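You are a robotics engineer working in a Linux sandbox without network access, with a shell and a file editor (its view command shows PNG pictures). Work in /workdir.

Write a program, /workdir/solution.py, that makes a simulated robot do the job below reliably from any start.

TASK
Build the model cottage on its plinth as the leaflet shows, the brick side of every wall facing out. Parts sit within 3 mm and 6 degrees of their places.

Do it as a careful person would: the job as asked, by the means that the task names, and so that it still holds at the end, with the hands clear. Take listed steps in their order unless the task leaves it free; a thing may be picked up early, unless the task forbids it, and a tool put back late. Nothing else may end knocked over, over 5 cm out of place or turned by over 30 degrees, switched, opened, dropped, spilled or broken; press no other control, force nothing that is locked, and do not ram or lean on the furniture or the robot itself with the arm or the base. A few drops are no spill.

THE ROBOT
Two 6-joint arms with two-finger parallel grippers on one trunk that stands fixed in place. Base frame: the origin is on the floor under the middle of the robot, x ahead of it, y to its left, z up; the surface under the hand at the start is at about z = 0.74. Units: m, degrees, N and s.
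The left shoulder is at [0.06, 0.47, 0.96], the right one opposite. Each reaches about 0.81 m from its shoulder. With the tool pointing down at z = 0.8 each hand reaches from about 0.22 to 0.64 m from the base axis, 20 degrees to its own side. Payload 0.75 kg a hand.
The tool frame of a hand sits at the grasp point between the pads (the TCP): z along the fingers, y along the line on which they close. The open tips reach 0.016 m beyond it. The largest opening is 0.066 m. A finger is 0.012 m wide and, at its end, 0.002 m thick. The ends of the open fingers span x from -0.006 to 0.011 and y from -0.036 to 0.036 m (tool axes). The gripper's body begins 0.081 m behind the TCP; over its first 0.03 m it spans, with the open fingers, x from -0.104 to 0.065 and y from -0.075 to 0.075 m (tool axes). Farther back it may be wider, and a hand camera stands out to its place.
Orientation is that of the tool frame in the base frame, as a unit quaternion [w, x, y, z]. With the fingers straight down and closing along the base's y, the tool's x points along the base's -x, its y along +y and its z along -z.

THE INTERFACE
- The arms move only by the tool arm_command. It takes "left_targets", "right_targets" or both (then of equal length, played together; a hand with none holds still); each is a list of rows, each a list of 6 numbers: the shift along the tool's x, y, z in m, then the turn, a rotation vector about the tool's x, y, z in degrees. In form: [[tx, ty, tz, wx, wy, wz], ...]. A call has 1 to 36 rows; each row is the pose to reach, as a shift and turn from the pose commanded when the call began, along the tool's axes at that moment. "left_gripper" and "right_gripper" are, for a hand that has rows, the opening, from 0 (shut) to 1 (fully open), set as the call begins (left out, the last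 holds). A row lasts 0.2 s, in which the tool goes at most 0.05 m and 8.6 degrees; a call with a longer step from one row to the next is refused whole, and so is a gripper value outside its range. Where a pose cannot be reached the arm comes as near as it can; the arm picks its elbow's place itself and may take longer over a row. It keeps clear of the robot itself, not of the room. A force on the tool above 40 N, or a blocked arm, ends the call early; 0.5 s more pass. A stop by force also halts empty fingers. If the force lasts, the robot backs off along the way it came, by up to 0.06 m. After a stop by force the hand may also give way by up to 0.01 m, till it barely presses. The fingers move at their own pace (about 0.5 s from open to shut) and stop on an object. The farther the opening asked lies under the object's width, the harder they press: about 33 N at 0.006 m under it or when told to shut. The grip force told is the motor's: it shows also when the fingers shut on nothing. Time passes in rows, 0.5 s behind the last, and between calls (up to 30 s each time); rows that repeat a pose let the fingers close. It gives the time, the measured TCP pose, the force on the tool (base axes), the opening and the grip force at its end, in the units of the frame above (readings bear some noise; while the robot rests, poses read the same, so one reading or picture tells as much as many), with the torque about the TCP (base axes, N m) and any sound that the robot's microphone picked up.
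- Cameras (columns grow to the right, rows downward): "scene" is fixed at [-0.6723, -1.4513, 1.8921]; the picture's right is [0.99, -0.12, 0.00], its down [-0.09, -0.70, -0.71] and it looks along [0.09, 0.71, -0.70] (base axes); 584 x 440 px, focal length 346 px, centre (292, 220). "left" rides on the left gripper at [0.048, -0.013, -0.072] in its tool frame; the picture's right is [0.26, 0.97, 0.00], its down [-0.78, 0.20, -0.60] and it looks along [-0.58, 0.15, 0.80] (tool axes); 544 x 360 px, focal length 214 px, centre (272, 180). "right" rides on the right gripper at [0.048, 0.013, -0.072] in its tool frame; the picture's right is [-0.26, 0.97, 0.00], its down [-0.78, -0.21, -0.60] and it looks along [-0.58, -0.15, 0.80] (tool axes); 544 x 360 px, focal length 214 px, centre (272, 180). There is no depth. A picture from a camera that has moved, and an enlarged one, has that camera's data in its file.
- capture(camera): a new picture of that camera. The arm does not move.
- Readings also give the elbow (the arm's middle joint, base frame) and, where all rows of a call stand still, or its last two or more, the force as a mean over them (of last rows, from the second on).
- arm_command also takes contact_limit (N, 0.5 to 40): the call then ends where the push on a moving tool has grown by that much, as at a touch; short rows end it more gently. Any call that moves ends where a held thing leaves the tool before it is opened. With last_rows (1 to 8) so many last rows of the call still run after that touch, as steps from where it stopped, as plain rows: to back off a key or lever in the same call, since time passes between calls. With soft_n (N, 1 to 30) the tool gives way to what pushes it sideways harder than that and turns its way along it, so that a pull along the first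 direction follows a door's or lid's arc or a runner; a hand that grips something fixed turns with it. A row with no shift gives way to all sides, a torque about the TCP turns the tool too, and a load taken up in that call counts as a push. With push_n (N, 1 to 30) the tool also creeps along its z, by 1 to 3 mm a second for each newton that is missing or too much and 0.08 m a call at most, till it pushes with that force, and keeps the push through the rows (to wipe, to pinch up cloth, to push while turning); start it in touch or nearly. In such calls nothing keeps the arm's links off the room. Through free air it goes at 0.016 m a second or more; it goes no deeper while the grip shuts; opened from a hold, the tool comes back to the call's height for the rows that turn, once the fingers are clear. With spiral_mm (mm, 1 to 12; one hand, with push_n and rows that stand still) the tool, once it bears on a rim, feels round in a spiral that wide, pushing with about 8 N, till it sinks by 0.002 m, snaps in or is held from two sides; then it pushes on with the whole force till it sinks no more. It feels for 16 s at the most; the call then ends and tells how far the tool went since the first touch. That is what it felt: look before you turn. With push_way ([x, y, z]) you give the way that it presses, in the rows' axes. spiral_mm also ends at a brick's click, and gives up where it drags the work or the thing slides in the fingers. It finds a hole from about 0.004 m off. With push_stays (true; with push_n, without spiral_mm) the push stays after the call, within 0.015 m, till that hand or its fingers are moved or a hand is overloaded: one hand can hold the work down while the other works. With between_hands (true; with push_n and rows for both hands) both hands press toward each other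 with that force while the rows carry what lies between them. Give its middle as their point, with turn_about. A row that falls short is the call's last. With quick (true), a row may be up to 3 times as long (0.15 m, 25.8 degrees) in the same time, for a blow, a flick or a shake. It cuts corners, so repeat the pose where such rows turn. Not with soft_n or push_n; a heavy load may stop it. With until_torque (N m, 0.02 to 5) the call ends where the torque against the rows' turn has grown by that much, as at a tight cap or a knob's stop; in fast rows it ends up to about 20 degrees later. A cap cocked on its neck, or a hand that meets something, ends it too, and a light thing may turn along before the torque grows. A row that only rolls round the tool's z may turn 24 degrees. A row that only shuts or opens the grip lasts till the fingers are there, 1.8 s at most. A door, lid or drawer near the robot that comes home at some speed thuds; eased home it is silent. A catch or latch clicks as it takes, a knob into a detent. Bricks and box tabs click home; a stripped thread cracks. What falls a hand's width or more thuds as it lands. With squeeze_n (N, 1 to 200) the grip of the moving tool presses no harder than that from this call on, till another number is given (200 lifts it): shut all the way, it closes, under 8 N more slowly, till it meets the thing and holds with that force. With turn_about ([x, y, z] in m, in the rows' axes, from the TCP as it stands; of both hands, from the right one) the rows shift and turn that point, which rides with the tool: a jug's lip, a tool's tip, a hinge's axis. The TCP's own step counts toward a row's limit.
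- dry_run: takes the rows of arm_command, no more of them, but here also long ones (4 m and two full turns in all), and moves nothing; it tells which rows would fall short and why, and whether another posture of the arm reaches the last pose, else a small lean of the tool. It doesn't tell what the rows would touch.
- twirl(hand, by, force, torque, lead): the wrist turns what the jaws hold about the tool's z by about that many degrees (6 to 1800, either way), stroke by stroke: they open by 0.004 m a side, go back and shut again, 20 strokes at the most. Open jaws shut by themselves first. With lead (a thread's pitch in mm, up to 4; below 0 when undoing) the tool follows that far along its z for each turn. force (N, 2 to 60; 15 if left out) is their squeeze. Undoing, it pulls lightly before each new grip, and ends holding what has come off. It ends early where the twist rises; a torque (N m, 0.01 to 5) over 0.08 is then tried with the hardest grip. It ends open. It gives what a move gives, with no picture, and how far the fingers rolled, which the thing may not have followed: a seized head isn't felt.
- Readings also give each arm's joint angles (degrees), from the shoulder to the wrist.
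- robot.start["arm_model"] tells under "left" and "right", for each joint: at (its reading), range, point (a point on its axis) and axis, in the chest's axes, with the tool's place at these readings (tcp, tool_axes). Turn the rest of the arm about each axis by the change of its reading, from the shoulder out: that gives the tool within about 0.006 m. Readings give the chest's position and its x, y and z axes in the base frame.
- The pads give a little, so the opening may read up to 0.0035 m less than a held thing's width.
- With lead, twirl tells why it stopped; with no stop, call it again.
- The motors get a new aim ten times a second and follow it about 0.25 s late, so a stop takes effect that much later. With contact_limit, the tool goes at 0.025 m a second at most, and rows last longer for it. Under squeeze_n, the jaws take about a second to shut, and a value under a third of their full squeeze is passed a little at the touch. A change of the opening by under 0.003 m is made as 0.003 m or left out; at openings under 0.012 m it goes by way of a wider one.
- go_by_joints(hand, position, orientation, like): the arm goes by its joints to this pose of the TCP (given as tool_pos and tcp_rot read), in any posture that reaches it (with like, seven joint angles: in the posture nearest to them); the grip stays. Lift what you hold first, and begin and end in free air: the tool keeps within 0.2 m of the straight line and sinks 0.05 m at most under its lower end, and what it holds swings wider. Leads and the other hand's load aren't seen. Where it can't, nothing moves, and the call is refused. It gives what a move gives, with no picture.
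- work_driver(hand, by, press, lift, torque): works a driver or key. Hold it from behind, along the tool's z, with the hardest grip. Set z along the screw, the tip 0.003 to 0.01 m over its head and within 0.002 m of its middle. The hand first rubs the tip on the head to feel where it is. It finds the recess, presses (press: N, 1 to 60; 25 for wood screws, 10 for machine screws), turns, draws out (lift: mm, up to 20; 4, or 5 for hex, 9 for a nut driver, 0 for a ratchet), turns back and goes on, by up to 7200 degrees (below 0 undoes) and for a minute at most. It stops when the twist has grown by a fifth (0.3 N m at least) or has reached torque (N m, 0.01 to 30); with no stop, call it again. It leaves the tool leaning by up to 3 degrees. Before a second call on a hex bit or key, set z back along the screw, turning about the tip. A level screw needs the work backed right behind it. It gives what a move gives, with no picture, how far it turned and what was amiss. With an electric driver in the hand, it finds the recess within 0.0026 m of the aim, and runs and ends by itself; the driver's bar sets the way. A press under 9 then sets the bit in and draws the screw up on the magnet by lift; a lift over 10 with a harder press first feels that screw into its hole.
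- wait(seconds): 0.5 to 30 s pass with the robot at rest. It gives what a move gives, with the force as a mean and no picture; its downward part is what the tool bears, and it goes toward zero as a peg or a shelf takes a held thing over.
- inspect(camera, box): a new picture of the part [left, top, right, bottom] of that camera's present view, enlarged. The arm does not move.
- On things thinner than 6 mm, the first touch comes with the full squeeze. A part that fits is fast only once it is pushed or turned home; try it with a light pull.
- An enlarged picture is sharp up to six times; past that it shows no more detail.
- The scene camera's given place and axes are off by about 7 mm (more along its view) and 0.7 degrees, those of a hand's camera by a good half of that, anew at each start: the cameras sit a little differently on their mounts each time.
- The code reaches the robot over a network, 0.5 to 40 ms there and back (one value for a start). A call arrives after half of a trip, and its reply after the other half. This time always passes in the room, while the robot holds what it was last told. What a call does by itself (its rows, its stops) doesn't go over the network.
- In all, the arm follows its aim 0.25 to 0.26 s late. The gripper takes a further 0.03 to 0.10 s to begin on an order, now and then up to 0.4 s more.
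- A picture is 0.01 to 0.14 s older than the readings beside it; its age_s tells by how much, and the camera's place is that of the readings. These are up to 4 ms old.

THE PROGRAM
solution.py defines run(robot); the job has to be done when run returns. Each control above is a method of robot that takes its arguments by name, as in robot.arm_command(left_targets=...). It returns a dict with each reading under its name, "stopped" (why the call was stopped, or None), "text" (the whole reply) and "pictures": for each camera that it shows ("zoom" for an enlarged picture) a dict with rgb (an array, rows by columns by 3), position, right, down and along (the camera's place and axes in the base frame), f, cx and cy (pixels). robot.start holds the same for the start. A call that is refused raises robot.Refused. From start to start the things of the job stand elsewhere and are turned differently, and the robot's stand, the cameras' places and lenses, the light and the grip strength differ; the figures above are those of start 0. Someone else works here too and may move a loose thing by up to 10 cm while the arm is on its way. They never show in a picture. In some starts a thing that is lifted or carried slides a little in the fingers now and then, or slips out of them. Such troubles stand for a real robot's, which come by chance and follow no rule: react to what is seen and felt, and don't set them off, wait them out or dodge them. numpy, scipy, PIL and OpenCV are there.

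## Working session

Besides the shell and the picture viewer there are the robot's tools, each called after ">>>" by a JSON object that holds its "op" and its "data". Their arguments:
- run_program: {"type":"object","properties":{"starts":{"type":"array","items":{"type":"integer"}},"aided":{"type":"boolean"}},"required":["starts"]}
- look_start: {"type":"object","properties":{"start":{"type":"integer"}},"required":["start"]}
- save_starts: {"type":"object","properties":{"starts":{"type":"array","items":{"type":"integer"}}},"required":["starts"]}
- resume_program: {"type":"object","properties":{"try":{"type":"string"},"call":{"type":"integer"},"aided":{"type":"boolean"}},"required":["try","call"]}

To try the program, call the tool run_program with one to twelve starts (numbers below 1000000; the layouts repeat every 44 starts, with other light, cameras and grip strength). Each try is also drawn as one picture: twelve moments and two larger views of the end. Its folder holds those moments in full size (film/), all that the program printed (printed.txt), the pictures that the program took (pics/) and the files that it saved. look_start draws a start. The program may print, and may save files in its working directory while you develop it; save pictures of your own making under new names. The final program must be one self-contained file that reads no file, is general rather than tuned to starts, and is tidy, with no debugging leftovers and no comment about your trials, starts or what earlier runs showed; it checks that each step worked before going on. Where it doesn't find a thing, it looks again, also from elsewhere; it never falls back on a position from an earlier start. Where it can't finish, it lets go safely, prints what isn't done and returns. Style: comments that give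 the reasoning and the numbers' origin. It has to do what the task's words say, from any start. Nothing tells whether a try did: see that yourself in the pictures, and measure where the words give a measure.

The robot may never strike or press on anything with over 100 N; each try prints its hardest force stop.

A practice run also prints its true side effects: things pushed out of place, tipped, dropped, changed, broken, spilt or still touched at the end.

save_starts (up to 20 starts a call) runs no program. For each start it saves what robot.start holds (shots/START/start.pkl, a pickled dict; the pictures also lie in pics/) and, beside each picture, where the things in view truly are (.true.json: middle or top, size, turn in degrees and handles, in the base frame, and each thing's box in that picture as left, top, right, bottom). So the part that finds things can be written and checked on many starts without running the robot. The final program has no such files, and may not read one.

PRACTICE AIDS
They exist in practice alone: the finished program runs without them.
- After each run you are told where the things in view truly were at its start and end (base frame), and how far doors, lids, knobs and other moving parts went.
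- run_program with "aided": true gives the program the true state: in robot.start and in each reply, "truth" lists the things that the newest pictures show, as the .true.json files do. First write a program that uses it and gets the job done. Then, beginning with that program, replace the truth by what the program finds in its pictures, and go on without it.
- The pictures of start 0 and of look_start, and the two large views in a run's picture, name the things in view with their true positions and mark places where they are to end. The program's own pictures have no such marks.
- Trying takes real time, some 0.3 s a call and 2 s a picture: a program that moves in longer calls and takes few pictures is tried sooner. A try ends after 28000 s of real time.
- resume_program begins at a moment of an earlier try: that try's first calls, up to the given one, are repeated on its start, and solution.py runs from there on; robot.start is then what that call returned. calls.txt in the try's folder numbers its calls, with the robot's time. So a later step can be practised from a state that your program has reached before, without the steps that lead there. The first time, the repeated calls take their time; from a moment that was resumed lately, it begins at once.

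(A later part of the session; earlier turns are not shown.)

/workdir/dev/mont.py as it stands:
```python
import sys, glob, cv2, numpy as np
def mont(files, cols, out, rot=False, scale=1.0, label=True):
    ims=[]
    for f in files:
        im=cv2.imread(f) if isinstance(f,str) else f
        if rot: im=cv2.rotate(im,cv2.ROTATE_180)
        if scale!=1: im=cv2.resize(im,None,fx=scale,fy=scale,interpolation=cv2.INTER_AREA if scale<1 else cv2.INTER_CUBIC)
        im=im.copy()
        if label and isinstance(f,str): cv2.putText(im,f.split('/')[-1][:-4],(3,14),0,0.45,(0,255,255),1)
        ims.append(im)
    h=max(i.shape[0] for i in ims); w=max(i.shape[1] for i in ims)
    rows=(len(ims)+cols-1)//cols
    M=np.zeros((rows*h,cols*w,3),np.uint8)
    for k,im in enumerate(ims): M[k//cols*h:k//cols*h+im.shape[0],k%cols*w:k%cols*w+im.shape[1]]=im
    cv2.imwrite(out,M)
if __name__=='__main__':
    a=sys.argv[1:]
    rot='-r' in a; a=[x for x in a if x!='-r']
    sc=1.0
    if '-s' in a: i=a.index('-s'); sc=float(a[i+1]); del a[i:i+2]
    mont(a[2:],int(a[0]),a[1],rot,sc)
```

>>> {"op": "run_program", "data": {"starts": [30,6,40,13], "aided": true}}

```text
start 30: the program ran to its end; ended at 1280 s after 468 calls; force stops 0; side effects: none; picture: runs/026_start30/film.png
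truly, at the start (base frame, m): cottage plinth middle [0.428, 0.009, 0.753], turned -82.0 degrees; corner pier middle [0.301, 0.205, 0.794], turned -90.0 degrees; corner pier middle [0.373, 0.205, 0.794], turned -90.0 degrees; corner pier middle [0.445, 0.205, 0.794], turned -90.0 degrees; corner pier middle [0.576, 0.199, 0.783], turned 176.0 degrees; doorway wall middle [0.294, 0.338, 0.786], turned -90.0 degrees; weathered wall middle [0.359, 0.338, 0.786], turned -90.0 degrees; gable wall middle [0.434, 0.338, 0.81], turned -90.0 degrees; gable wall middle [0.509, 0.337, 0.81], turned -90.0 degrees; model door middle [0.332, -0.167, 0.79], turned -93.0 degrees; chimney stack middle [0.324, -0.337, 0.839], turned -93.0 degrees; model lamp post middle [0.329, -0.232, 0.799], turned -93.0 degrees; slate roof middle [0.474, -0.239, 0.784], turned -93.0 degrees; chimney pot middle [0.396, -0.356, 0.76], turned -93.0 degrees; wall parts board middle [0.409, 0.29, 0.755], turned -90.0 degrees; roof parts board middle [0.413, -0.256, 0.753], turned -93.0 degrees
truly, at the end (base frame, m): cottage plinth middle [0.428, 0.008, 0.753], turned -82.0 degrees; corner pier middle [0.481, 0.082, 0.795], turned -172.0 degrees; corner pier middle [0.41, -0.06, 0.795], turned 8.0 degrees; corner pier middle [0.392, 0.069, 0.795], turned -82.0 degrees; corner pier middle [0.499, -0.047, 0.795], turned 98.0 degrees; doorway wall middle [0.329, 0.003, 0.763], turned -173.0 degrees; weathered wall middle [0.359, 0.338, 0.786], turned -90.0 degrees; gable wall middle [0.436, 0.076, 0.826], turned -172.0 degrees; gable wall middle [0.455, -0.054, 0.826], turned 9.0 degrees; model door middle [0.409, 0.028, 0.79], turned -82.0 degrees; chimney stack middle [0.45, -0.019, 0.84], turned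 -82.0 degrees; model lamp post middle [0.329, -0.232, 0.799], turned -93.0 degrees; slate roof middle [0.474, -0.239, 0.784], turned -93.0 degrees; chimney pot middle [0.396, -0.356, 0.76], turned -93.0 degrees; folded t-shirt middle [0.42, -0.563, 0.771], turned -89.0 degrees; folded t-shirt middle [0.429, -0.558, 0.75], turned -91.0 degrees
Trouble: the doorway wall is not seen in its place.
Trouble: no arm can both take the door and build it in.
Trouble: no arm can both take the door and build it in.
Trouble: no arm can both take the door and build it in.
Trouble: the left arm was stopped: stopped in row 14 (left hand): the arm was blocked (forearm on something outside); the commanded pose is now the measured one.
Trouble: the left arm was stopped: stopped in row 14 (left hand): the arm was blocked (forearm on something outside); the commanded pose is now the measured one.
Not built in: door, doorway wall, weathered wall, roof, lamp post, pot.

start 6: the program ran to its end; ended at 1946 s after 698 calls; force stops 0; side effects: none; picture: runs/026_start6/film.png
truly, at the start (base frame, m): cottage plinth middle [0.542, -0.107, 0.753], turned -91.0 degrees; corner pier middle [0.357, 0.051, 0.783], turned 134.0 degrees; corner pier middle [0.435, -0.008, 0.752], turned -8.0 degrees; corner pier middle [0.523, 0.042, 0.783], turned 117.0 degrees; corner pier middle [0.571, 0.021, 0.767], turned -18.0 degrees; doorway wall middle [0.395, 0.233, 0.786], turned -90.0 degrees; weathered wall middle [0.46, 0.233, 0.786], turned -90.0 degrees; gable wall middle [0.535, 0.233, 0.81], turned -90.0 degrees; gable wall middle [0.61, 0.233, 0.81], turned -90.0 degrees; model door middle [0.425, -0.27, 0.79], turned -90.0 degrees; chimney stack middle [0.425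, -0.44, 0.839], turned -90.0 degrees; model lamp post middle [0.425, -0.335, 0.799], turned -90.0 degrees; slate roof middle [0.57, -0.335, 0.784], turned -90.0 degrees; chimney pot middle [0.498, -0.455, 0.76], turned -90.0 degrees; roof parts board middle [0.51, -0.355, 0.753], turned -90.0 degrees; wall parts board middle [0.51, 0.185, 0.755], turned -90.0 degrees
truly, at the end (base frame, m): cottage plinth middle [0.542, -0.107, 0.753], turned -91.0 degrees; corner pier middle [0.604, -0.173, 0.794], turned 90.0 degrees; corner pier middle [0.515, -0.042, 0.794], turned -91.0 degrees; corner pier middle [0.514, -0.172, 0.794], turned 0.0 degrees; corner pier middle [0.605, -0.043, 0.794], turned 180.0 degrees; doorway wall middle [0.514, -0.107, 0.802], turned -90.0 degrees; weathered wall middle [0.605, -0.108, 0.802], turned 90.0 degrees; gable wall middle [0.56, -0.043, 0.826], turned 179.0 degrees; gable wall middle [0.559, -0.173, 0.826], turned -1.0 degrees; model door middle [0.523, -0.085, 0.79], turned -90.0 degrees; chimney stack middle [0.559, -0.138, 0.84], turned -91.0 degrees; model lamp post middle [0.425, -0.335, 0.799], turned -90.0 degrees; slate roof middle [0.559, -0.109, 0.866], turned -90.0 degrees; chimney pot middle [0.498, -0.455, 0.76], turned -90.0 degrees; folded t-shirt middle [0.52, -0.663, 0.771], turned -89.0 degrees
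Trouble: no free way for the left arm.
Trouble: a straight move is out of the right arm's reach.
Trouble: the roof has left the right hand.
Trouble: the roof does not sit right.
Trouble: no arm can both take the pier 4 and build it in.
Trouble: no arm can both take the pier 4 and build it in.
Trouble: no arm can both take the pier 4 and build it in.
Trouble: no arm can both take the pier 4 and build it in.
Not built in: pier 4, roof, lamp post, pot.

start 40: the program ran to its end; ended at 1091 s after 367 calls; force stops 0; side effects: none; picture: runs/026_start40/film.png
truly, at the start (base frame, m): cottage plinth middle [0.492, -0.091, 0.753], turned -97.0 degrees; corner pier middle [0.349, -0.027, 0.752], turned -170.0 degrees; corner pier middle [0.424, 0.1, 0.794], turned -90.0 degrees; corner pier middle [0.478, 0.061, 0.76], turned 63.0 degrees; corner pier middle [0.663, 0.12, 0.752], turned -139.0 degrees; doorway wall middle [0.345, 0.233, 0.786], turned -90.0 degrees; weathered wall middle [0.41, 0.233, 0.786], turned -90.0 degrees; gable wall middle [0.485, 0.233, 0.81], turned -90.0 degrees; gable wall middle [0.56, 0.233, 0.81], turned -90.0 degrees; model door middle [0.368, -0.274, 0.79], turned -94.0 degrees; chimney stack middle [0.356, -0.444, 0.839], turned -94.0 degrees; model lamp post middle [0.364, -0.339, 0.799], turned -94.0 degrees; slate roof middle [0.508, -0.35, 0.784], turned -94.0 degrees; chimney pot middle [0.427, -0.464, 0.76], turned -94.0 degrees; wall parts board middle [0.46, 0.185, 0.755], turned -90.0 degrees; roof parts board middle [0.447, -0.366, 0.753], turned -94.0 degrees
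truly, at the end (base frame, m): cottage plinth middle [0.491, -0.092, 0.753], turned -96.0 degrees; corner pier middle [0.546, -0.164, 0.795], turned 84.0 degrees; corner pier middle [0.561, -0.034, 0.795], turned 173.0 degrees; corner pier middle [0.457, -0.153, 0.795], turned 83.0 degrees; corner pier middle [0.663, 0.12, 0.752], turned -139.0 degrees; doorway wall middle [0.345, 0.233, 0.786], turned -90.0 degrees; weathered wall middle [0.41, 0.233, 0.786], turned -90.0 degrees; gable wall middle [0.485, 0.233, 0.81], turned -90.0 degrees; gable wall middle [0.56, 0.233, 0.81], turned -90.0 degrees; model door middle [0.475, -0.068, 0.79], turned -96.0 degrees; chimney stack middle [0.505, -0.124, 0.84], turned -96.0 degrees; model lamp post middle [0.363, -0.339, 0.799], turned -94.0 degrees; slate roof middle [0.508, -0.35, 0.784], turned -94.0 degrees; chimney pot middle [0.427, -0.464, 0.76], turned -94.0 degrees; folded t-shirt middle [0.47, -0.663, 0.771], turned -89.0 degrees; folded t-shirt middle [0.479, -0.658, 0.75], turned -91.0 degrees
Trouble: no arm can both take the pier 4 and build it in.
Trouble: no arm can both take the pier 4 and build it in.
Trouble: no arm can both take the pier 4 and build it in.
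Trouble: no arm can both take the pier 4 and build it in.
Trouble: no arm can both take the pier 4 and build it in.
Trouble: no arm can both take the pier 4 and build it in.
Not built in: pier 4, first gable, second gable, doorway wall, weathered wall, roof, lamp post, pot.

start 13: the program ran to its end; ended at 1226 s after 473 calls; force stops 0; side effects: none; picture: runs/026_start13/film.png
truly, at the start (base frame, m): cottage plinth middle [0.405, 0.081, 0.753], turned -93.0 degrees; corner pier middle [0.302, 0.25, 0.794], turned -90.0 degrees; corner pier middle [0.374, 0.25, 0.794], turned -90.0 degrees; corner pier middle [0.446, 0.25, 0.794], turned -90.0 degrees; corner pier middle [0.574, 0.22, 0.783], turned 52.0 degrees; doorway wall middle [0.295, 0.383, 0.786], turned -90.0 degrees; weathered wall middle [0.36, 0.383, 0.786], turned -90.0 degrees; gable wall middle [0.435, 0.383, 0.81], turned -90.0 degrees; gable wall middle [0.51, 0.383, 0.81], turned -90.0 degrees; model door middle [0.34, -0.117, 0.79], turned -97.0 degrees; chimney stack middle [0.319, -0.285, 0.839], turned -97.0 degrees; model lamp post middle [0.332, -0.181, 0.799], turned -97.0 degrees; slate roof middle [0.476, -0.199, 0.784], turned -97.0 degrees; chimney pot middle [0.389, -0.309, 0.76], turned -97.0 degrees; roof parts board middle [0.414, -0.212, 0.753], turned -97.0 degrees; wall parts board middle [0.41, 0.335, 0.755], turned -90.0 degrees
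truly, at the end (base frame, m): cottage plinth middle [0.406, 0.081, 0.753], turned -92.0 degrees; corner pier middle [0.466, 0.013, 0.794], turned 88.0 degrees; corner pier middle [0.472, 0.143, 0.794], turned 177.0 degrees; corner pier middle [0.382, 0.147, 0.794], turned -92.0 degrees; corner pier middle [0.376, 0.017, 0.794], turned -3.0 degrees; doorway wall middle [0.38, 0.083, 0.802], turned -92.0 degrees; weathered wall middle [0.469, 0.079, 0.802], turned 88.0 degrees; gable wall middle [0.427, 0.145, 0.826], turned 177.0 degrees; gable wall middle [0.422, 0.015, 0.826], turned -2.0 degrees; model door middle [0.388, 0.103, 0.79], turned -92.0 degrees; chimney stack middle [0.423, 0.05, 0.84], turned -91.0 degrees; model lamp post middle [0.334, -0.005, 0.799], turned -93.0 degrees; slate roof middle [0.425, 0.08, 0.866], turned -92.0 degrees; chimney pot middle [0.423, 0.051, 0.931], turned -92.0 degrees; folded t-shirt middle [0.42, -0.513, 0.771], turned -89.0 degrees; folded t-shirt middle [0.428, -0.508, 0.75], turned -91.0 degrees
Trouble: the pier 1 has shifted in the hand.
Trouble: the pier 1 cannot be built in as it is held.
The cottage is built.
```

```bash
cd /workdir/runs; cut -c1-230 026_start30/log.txt | grep -v "^\[.*\]     \|sight" | awk '/before first gable/{p=1} p' | head -90
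```

```text
[ 749   99] checkpoint 253 before first gable
[ 749  100] plan first gable [('left', array([  0.,   0., 104.]), array([ 0.,  0., -1.]))]
[ 755  100]   fit33 first gable [('l', 0.72, 85)] {'second ': 0.58, 'weather': 0.81, 'wall bo': 0.53} moved [ 0.14 -0.09  0.29  0.23  0.89  1.5 ]
[ 757  100] close first gable [-0.01 -0.15 -0.14 -0.45  0.56 -0.68] [ 1.3 -0.8  1.7]
[ 764  100] lifted first gable 0.0049 [-0.2 -0.7 -3.7]
[ 764  100] checkpoint 260 holding first gable
[ 779  102]   fit34 first gable [('l', 0.74, 49), ('r', 0.68, 131)] {'plinth': 0.7, 'pier 1': 0.54, 'pier 3': 0.67, 'door': 0.75} moved [-0.2   0.71 -0.99 -0.96 -0.63 -0.4 ]
[ 779  102]    doubt 0.52
[ 779  102] hover first gable lean [0. 0. 0.] [-0.42  0.22 -0.98 -0.68 -2.93 -1.07]
[ 785  102]   press 1 64 [-0.11  0.03 -0.11  0.45  0.38 -1.14] [ 5.3 -5.3  1.9]
[ 789  102]   press 1 43 [-0.09  0.14 -0.11  0.45  0.69 -0.  ] [ 1.2 -1.3  2.1]
[ 793  102]   press 1 21 [ 0.23 -0.07 -0.25  0.65  0.55  0.01] [ 1.  -1.3  2.4]
[ 797  102]   press 1 0 [-0.16 -0.11  0.05  1.09  0.67  1.94] [ 1.8 -1.8  1.7]
[ 797  102] seat 0.0 [-0.16 -0.11  0.05  1.09  0.67  1.44] [ 1.8 -1.8  1.7]
[ 803  103]   fit35 first gable [('l', 0.7, 61), ('r', 0.74, 84)] {'plinth': 0.73, 'pier 3': 0.65, 'pier 1': 0.64, 'door': 0.66} moved [-0.27  0.12  0.6  -0.93 -0.62  0.62]
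[ 803  103]    doubt 0.39
[ 803  103] judge first gable True [-0.27  0.12  0.54 -0.78 -0.27  0.62]
[ 803  103] checkpoint 273 before second gable
[ 803  104] plan second gable [('left', array([-18.,   0.,  90.]), array([ 0.87,  0.  , -0.5 ]))]
[ 810  104]   fit36 second gable [('l', 0.77, 77)] {'wall bo': 0.58} moved [ 0.54 -0.15 -0.3   0.02 -1.01  0.38]
[ 813  104] close second gable [ 0.09 -0.28  0.04 -0.37  0.24  0.65] [0.7 0.  2. ]
[ 817  104] lifted second gable 0.0049 [-0.8 -1.  -4.1]
[ 817  104] checkpoint 280 holding second gable
[ 845  108]   fit37 second gable [('l', 0.55, 38), ('r', 0.59, 250)] {'plinth': 0.76, 'stack': 0.6, 'pier 4': 0.57, 'pier 2': 0.48} moved [-0.64  0.32  0.67  0.   -1.77  2.55]
[ 845  108]    doubt 0.53
[ 845  108] hover second gable lean [0. 0. 0.] [-0.33  0.48  0.92  1.79 -1.23 -0.43]
[ 852  108]   press 1 64 [-0.04 -0.1  -0.24 -0.7   0.12 -2.48] [-0.1 -2.7  0.8]
[ 855  108]   press 1 43 [-0.22 -0.12 -0.3  -0.23 -0.28  0.5 ] [ 0.3 -2.1  0.5]
[ 860  108]   press 1 21 [-0.23 -0.18 -0.06  0.3  -0.4   0.43] [ 0.9 -2.2  1.1]
[ 864  108]   press 1 0 [-0.57 -0.33 -0.19  0.27 -0.11  2.92] [-1.4 -0.3  2.2]
[ 875  108]   press 2 0 [-0.02 -0.93 -0.27  0.94 -0.84  2.  ] [ 0.9 -3.3  5.5]
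[ 875  108] seat 0.0 [-0.02 -0.93 -0.27  0.94 -0.84  1.5 ] [ 0.9 -3.3  5.5]
[ 881  110]   fit38 second gable [('l', 0.72, 47), ('r', 0.5, 250)] {'plinth': 0.75, 'stack': 0.65, 'pier 4': 0.51, 'pier 2': 0.48} moved [-0.52  0.37 -1.23 -1.61 -0.62  0.67]
[ 881  110]    doubt 0.35
[ 881  110] judge second gable True [-0.52  0.37 -1.22 -0.92 -0.27  0.67]
[ 881  110] checkpoint 296 before doorway wall
[ 884  112] plan doorway wall [('left', array([12.,  0., 63.]), array([ 0.5 ,  0.  , -0.87]))]
[ 898  113]   fit39 doorway wall [('l', 0.63, 69)] {'weather': 0.55, 'wall bo': 0.53} moved [-0.5   0.1   0.   -0.69  0.91 -0.52]
[ 902  113] close doorway wall [-0.1  -0.19 -0.1   0.17 -0.24  0.16] [1.9 1.7 4.1]
[ 909  113] lifted doorway wall 0.0049 [ 0.3 -1.  -4.8]
[ 909  113] checkpoint 303 holding doorway wall
[ 931  115]   fit40 doorway wall [('l', 0.6, 57), ('r', 0.68, 250)] {'plinth': 0.78, 'door': 0.67, 'stack': 0.61, 'pier 2': 0.61} moved [ 0.31  0.07 -0.35 -0.11 -3.32  0.2 ]
[ 931  115]    doubt 0.31
[ 931  115] hover doorway wall lean [0. 0. 0.] [ 0.03 -0.25 -0.07  2.65 -4.99  1.79]
[ 938  115]   press 1 64 [-0.8  -0.32  0.03 -0.87 -1.35  6.54] [-0.4  1.2  7.5]
[ 946  115]   press 2 64 [ 0.29 -0.3  -0.86 -2.4  -2.15  0.3 ] [ 1.  -0.6  3.2]
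[ 949  115]   press 1 43 [-0.42 -0.39 -0.44 -0.36 -0.91  7.15] [-2.2  3.6  9.2]
[ 959  115]   press 2 43 [ 0.07 -0.7  -0.98  0.01 -0.81  1.92] [-0.2  0.8  5.2]
[ 963  115]   press 1 21 [ 0.13 -0.63 -0.87  1.35  1.31  4.33] [-2.   5.7 11.2]
[ 971  115]   press 2 21 [ 0.08 -0.63 -0.48  1.39  0.28  4.1 ] [-4.2  8.2  7.5]
[ 977  115]   press None 21 [-0.07 -0.69 -0.71  1.91 -0.07  3.03] [-0.7  2.7  7.1]
[ 977  115] seat 0.0 [-0.07 -0.69 -0.71  1.91 -0.07 24.53] [-0.7  2.7  7.1]
[ 988  121]   fit41 doorway wall [('l', 0.49, 90), ('r', 0.27, 250)] {'plinth': 0.63, 'door': 0.4, 'pier 2': 0.55, 'pier 3': 0.37} moved [ 1.46  2.79  1.51 -0.39  2.67  6.03]
[ 994  126]   fit42 doorway wall [('l', 0.54, 75), ('r', 0.27, 250)] {'plinth': 0.64, 'door': 0.32, 'pier 2': 0.55, 'pier 3': 0.36} moved [ 0.26 -0.98 -0.25  0.63 -0.59  6.37]
[1023  135]   fit43 doorway wall [('l', 0.44, 53), ('1', 0.27, 250), ('r', 0.36, 85)] {'plinth': 0.62, 'door': 0.23, 'pier 2': 0.52, 'pier 3': 0.45} moved [-1.11 -0.27 -0.57  0.74 -0.95 -3.33]
[1032  143]   fit44 doorway wall [('l', 0.65, 74), ('1', 0.23, 250), ('r', 0.35, 73)] {'plinth': 0.63, 'door': 0.25, 'pier 2': 0.5, 'pier 3': 0.43} moved [ 1.73 -3.05 -0.66  0.79 -0.61  6.48]
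[1057  155]   fit45 doorway wall [('l', 0.49, 75), ('1', 0.23, 250), ('1', 0.29, 118), ('r', 0.25, 250)] {'plinth': 0.57, 'door': 0.37, 'pier 2': 0.56, 'pier 3': 0.5} moved [0.49 0.47 0.7  0.28 0.6  4.42]
[1070  168]   fit46 doorway wall [('l', 0.5, 74), ('1', 0.25, 250), ('1', 0.26, 108), ('r', 0.24, 250)] {'plinth': 0.58, 'door': 0.51, 'pier 2': 0.56, 'pier 3': 0.51} moved [-2.18 -1.95  1.99 -0.73  2.13  2.87]
[1070  168] TROUBLE the doorway wall is not seen in its place
[1070  168] checkpoint 325 trouble
[1124  176]   fit47 plinth [('1', 0.65, 250), ('1', 0.64, 245), ('1', 0.67, 247), ('1', 0.68, 250)] {'door': 0.52, 'stack': 0.56, 'pier 1': 0.6, 'pier 2': 0.65, 'pier 3': 0.64, 'pier 4': 0.61, 'first g': 0.65, 'second ': 0.67, 'do
[1125  177]   fit48 door [('1', 0.74, 23), ('1', 0.82, 40), ('1', 0.71, 43), ('1', 0.61, 68)] {'plinth': 0.66} moved [0.21 4.36 0.35 1.49 1.51 0.44]
[1125  177] judge door False [0.22 4.36 0.32 1.43 1.53 0.49]
[1127  179]   fit49 stack [('1', 0.63, 250), ('1', 0.57, 250), ('1', 0.53, 222), ('1', 0.5, 223)] {'plinth': 0.67} moved [ 0.23  0.19 -2.21 -0.94  0.04  0.64]
[1127  179] judge stack True [ 0.24  0.19 -2.23 -1.03  0.02  0.69]
[1128  180]   fit50 pier 1 [('1', 0.64, 32), ('1', 0.57, 84), ('1', 0.62, 99), ('1', 0.58, 129)] {'plinth': 0.67} moved [ 0.02  0.04  1.98 -1.01  0.42  0.35]
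[1128  180] judge pier 1 True [ 0.02  0.03  1.94 -1.04  0.4   0.41]
[1129  181]   fit51 pier 2 [('1', 0.64, 70), ('1', 0.63, 79), ('1', 0.66, 73), ('1', 0.71, 65)] {'plinth': 0.66} moved [ 0.48  0.44  2.07 -0.71  0.49  0.22]
[1129  181] judge pier 2 True [ 0.49  0.44  2.04 -0.79  0.49  0.24]
[1130  182]   fit52 pier 3 [('1', 0.63, 102), ('1', 0.7, 74), ('1', 0.61, 75), ('1', 0.74, 46)] {'plinth': 0.66} moved [-0.94  0.23 -1.31 -0.64 -0.41  0.59]
[1130  182] judge pier 3 True [-0.93  0.22 -1.34 -0.68 -0.37  0.62]
[1131  183]   fit53 pier 4 [('1', 0.66, 42), ('1', 0.0, 0), ('1', 0.66, 97), ('1', 0.0, 0)] {'plinth': 0.67} moved [ 1.25  0.15 -0.49 -0.3   1.04 -1.09]
[1131  183] judge pier 4 True [ 1.25  0.15 -0.52 -0.37  1.05 -1.04]
[1132  184]   fit54 first gable [('1', 0.62, 250), ('1', 0.51, 65), ('1', 0.8, 84), ('1', 0.81, 88)] {'plinth': 0.67} moved [ 0.6  -0.11  0.05 -1.16  1.17  1.24]
[1132  184] judge first gable True [ 0.61 -0.12  0.01 -1.16  1.19  1.28]
[1133  185]   fit55 second gable [('1', 0.59, 37), ('1', 0.72, 38), ('1', 0.69, 61), ('1', 0.71, 99)] {'plinth': 0.67} moved [-0.37 -0.12  0.51 -0.18 -0.73  0.75]
[1133  185] judge second gable True [-0.36 -0.13  0.49 -0.27 -0.79  0.77]
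[1134  186]   fit56 doorway wall [('1', 0.42, 40), ('1', 0.35, 103), ('1', 0.32, 108), ('1', 0.4, 40)] {'plinth': 0.66} moved [-1.25  4.28  0.46  2.14  1.54 -4.67]
[1175  188]   fit57 wall board [('1', 0.5, 250), ('1', 0.51, 250), ('1', 0.54, 250), ('1', 0.57, 250)] {'weather': 0.71} moved [-0.01  0.    0.14 -0.21 -0.5   0.01]
[1176  188]   fit58 weathered wall [('1', 0.7, 68), ('1', 0.76, 57), ('1', 0.7, 68), ('1', 0.72, 98)] {'wall bo': 0.54} moved [-0.19  1.13  0.16 -1.41 -0.97  0.93]
[1203  190]   fit59 roof board [('1', 0.68, 124), ('1', 0.69, 115), ('1', 0.64, 100), ('1', 0.7, 131)] {'roof': 0.68, 'lamp po': 0.67, 'pot': 0.64} moved [ 0.01  0.01  0.07  0.55 -0.54  0.01]
[1204  191]   fit60 roof [('1', 0.66, 234), ('1', 0.66, 250), ('1', 0.67, 157), ('1', 0.68, 224)] {'roof bo': 0.68} moved [-0.09 -0.2  -0.03  0.32  0.16  0.6 ]
[1205  192]   fit61 lamp post [('1', 0.65, 54), ('1', 0.68, 74), ('1', 0.67, 51), ('1', 0.71, 33)] {'roof bo': 0.68} moved [-0.45 -0.05 -0.01  0.13 -0.38 -0.24]
[1205  192]   fit62 pot [('1', 0.68, 70), ('1', 0.66, 72), ('1', 0.65, 67), ('1', 0.61, 71)] {'roof bo': 0.68} moved [ 0.62 -0.58  0.07  0.28  0.27  0.63]
[1255  207]   likeliest doorway wall [ 0.34 -0.03  0.76] ['0.76/965/407', '0.41/949/222', '0.17/924/-195', '0.16/1416/-316']
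[1255  207]   views 63
[1282  210]   likeliest doorway wall [ 0.33 -0.03  0.76] ['0.80/498/235', '0.34/465/51', '0.17/685/-149', '0.31/750/-166']
[1282  210]   views 64
[1282  210] judge doorway wall False [-43.67 -82.84 -84.16 -67.83 -37.39  -5.4 ]
[1282  210] checkpoint 378 before door
```

View /workdir/runs/026_start30/film.png

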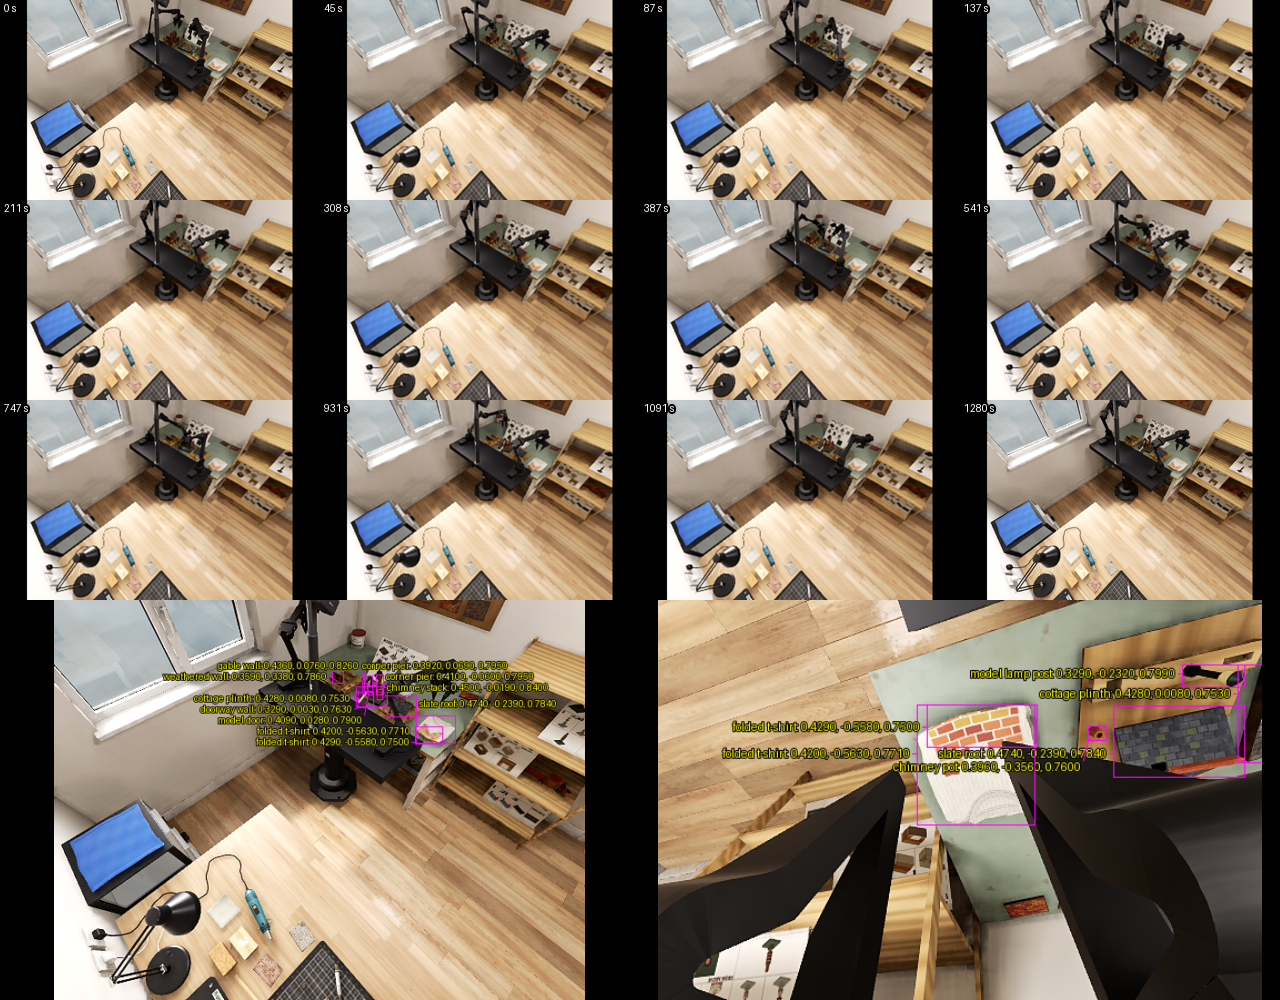

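```bash
cd /workdir/runs/026_start30; python ../../dev/mont.py 1 /tmp/a.png fits/040.jpg fits/041.jpg fits/038.jpg; awk '$0 ~ /^\[ 9[3-8]/' moves.txt; grep -n "TROUBLE\|REPLY" log.txt | cut -c1-250; tail -5 moves.txt
```

```text
[ 934] l 1 - [-0.57  0.02 -0.26  0.19 -2.55  3.15] [ 2.9 -4.4  4.4] 5.1 
[ 938] l 1 T [-0.8  -0.32  0.03 -0.85 -1.36  6.54] [-0.4  1.2  7.5] 4.9 
[ 949] l 1 T [-0.42 -0.39 -0.44 -0.34 -0.92  7.15] [-2.2  3.6  9.2] 5.3 
[ 963] l 1 T [ 0.13 -0.63 -0.88  1.37  1.29  4.33] [-2.   5.7 11.2] 5.1 
[ 981] l 2 T [ 0.08 -0.17 -0.13 -0.    0.16  1.16] [ 4.3 -5.6 -2.2] 25.1 
217:[1070  168] TROUBLE the doorway wall is not seen in its place
249:[1282  210] TROUBLE no arm can both take the door and build it in
275:[1406  234] TROUBLE no arm can both take the door and build it in
301:[1510  256] TROUBLE no arm can both take the door and build it in
320:[1579  273] REPLY 455 ['the left forearm leant on something, up to 33 N', 'stops so far: 1', 'stopped in row 14 (left hand): the arm was blocked (forearm on something outside); the commanded pose is now the measured one']
321:[1579  273] TROUBLE the left arm was stopped: stopped in row 14 (left hand): the arm was blocked (forearm on something outside); the commanded pose is now the measured one
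340:[1635  288] REPLY 467 ['the left forearm leant on something, up to 43 N', 'hardest press of base, trunk or arm so far: 34 N', 'stops so far: 2', 'stopped in row 14 (left hand): the arm was blocked (forearm on something outside); the commanded pos
341:[1635  288] TROUBLE the left arm was stopped: stopped in row 14 (left hand): the arm was blocked (forearm on something outside); the commanded pose is now the measured one
[1601] r 1 - [ 0.16  0.23 -0.01  4.02 -2.17  2.04] [-6.3 -5.1 -1.9] 41.2 
[1605] r 1 - [ 0.02 -0.24 -0.05  1.24 -0.88  0.32] [6.9 1.5 0.7] 41.2 
[1633] r 1 - [ 0.35  0.42 -0.13  0.48  0.53 -0.56] [ 3.1 -1.3  2.6] 41.2 
[1635] l 1 - [  7.87   5.85   1.64 -15.86 -23.01  32.52] [-1.  -2.8  0.3] 25.1 stopped in row 14 (left hand): the arm was blocked (forearm on something outside); the commanded pose is now the measured one
[1637] l 1 - [-0.02  0.72  2.14  1.75 -3.31  4.08] [2.7 1.5 2.4] 25.1 
```

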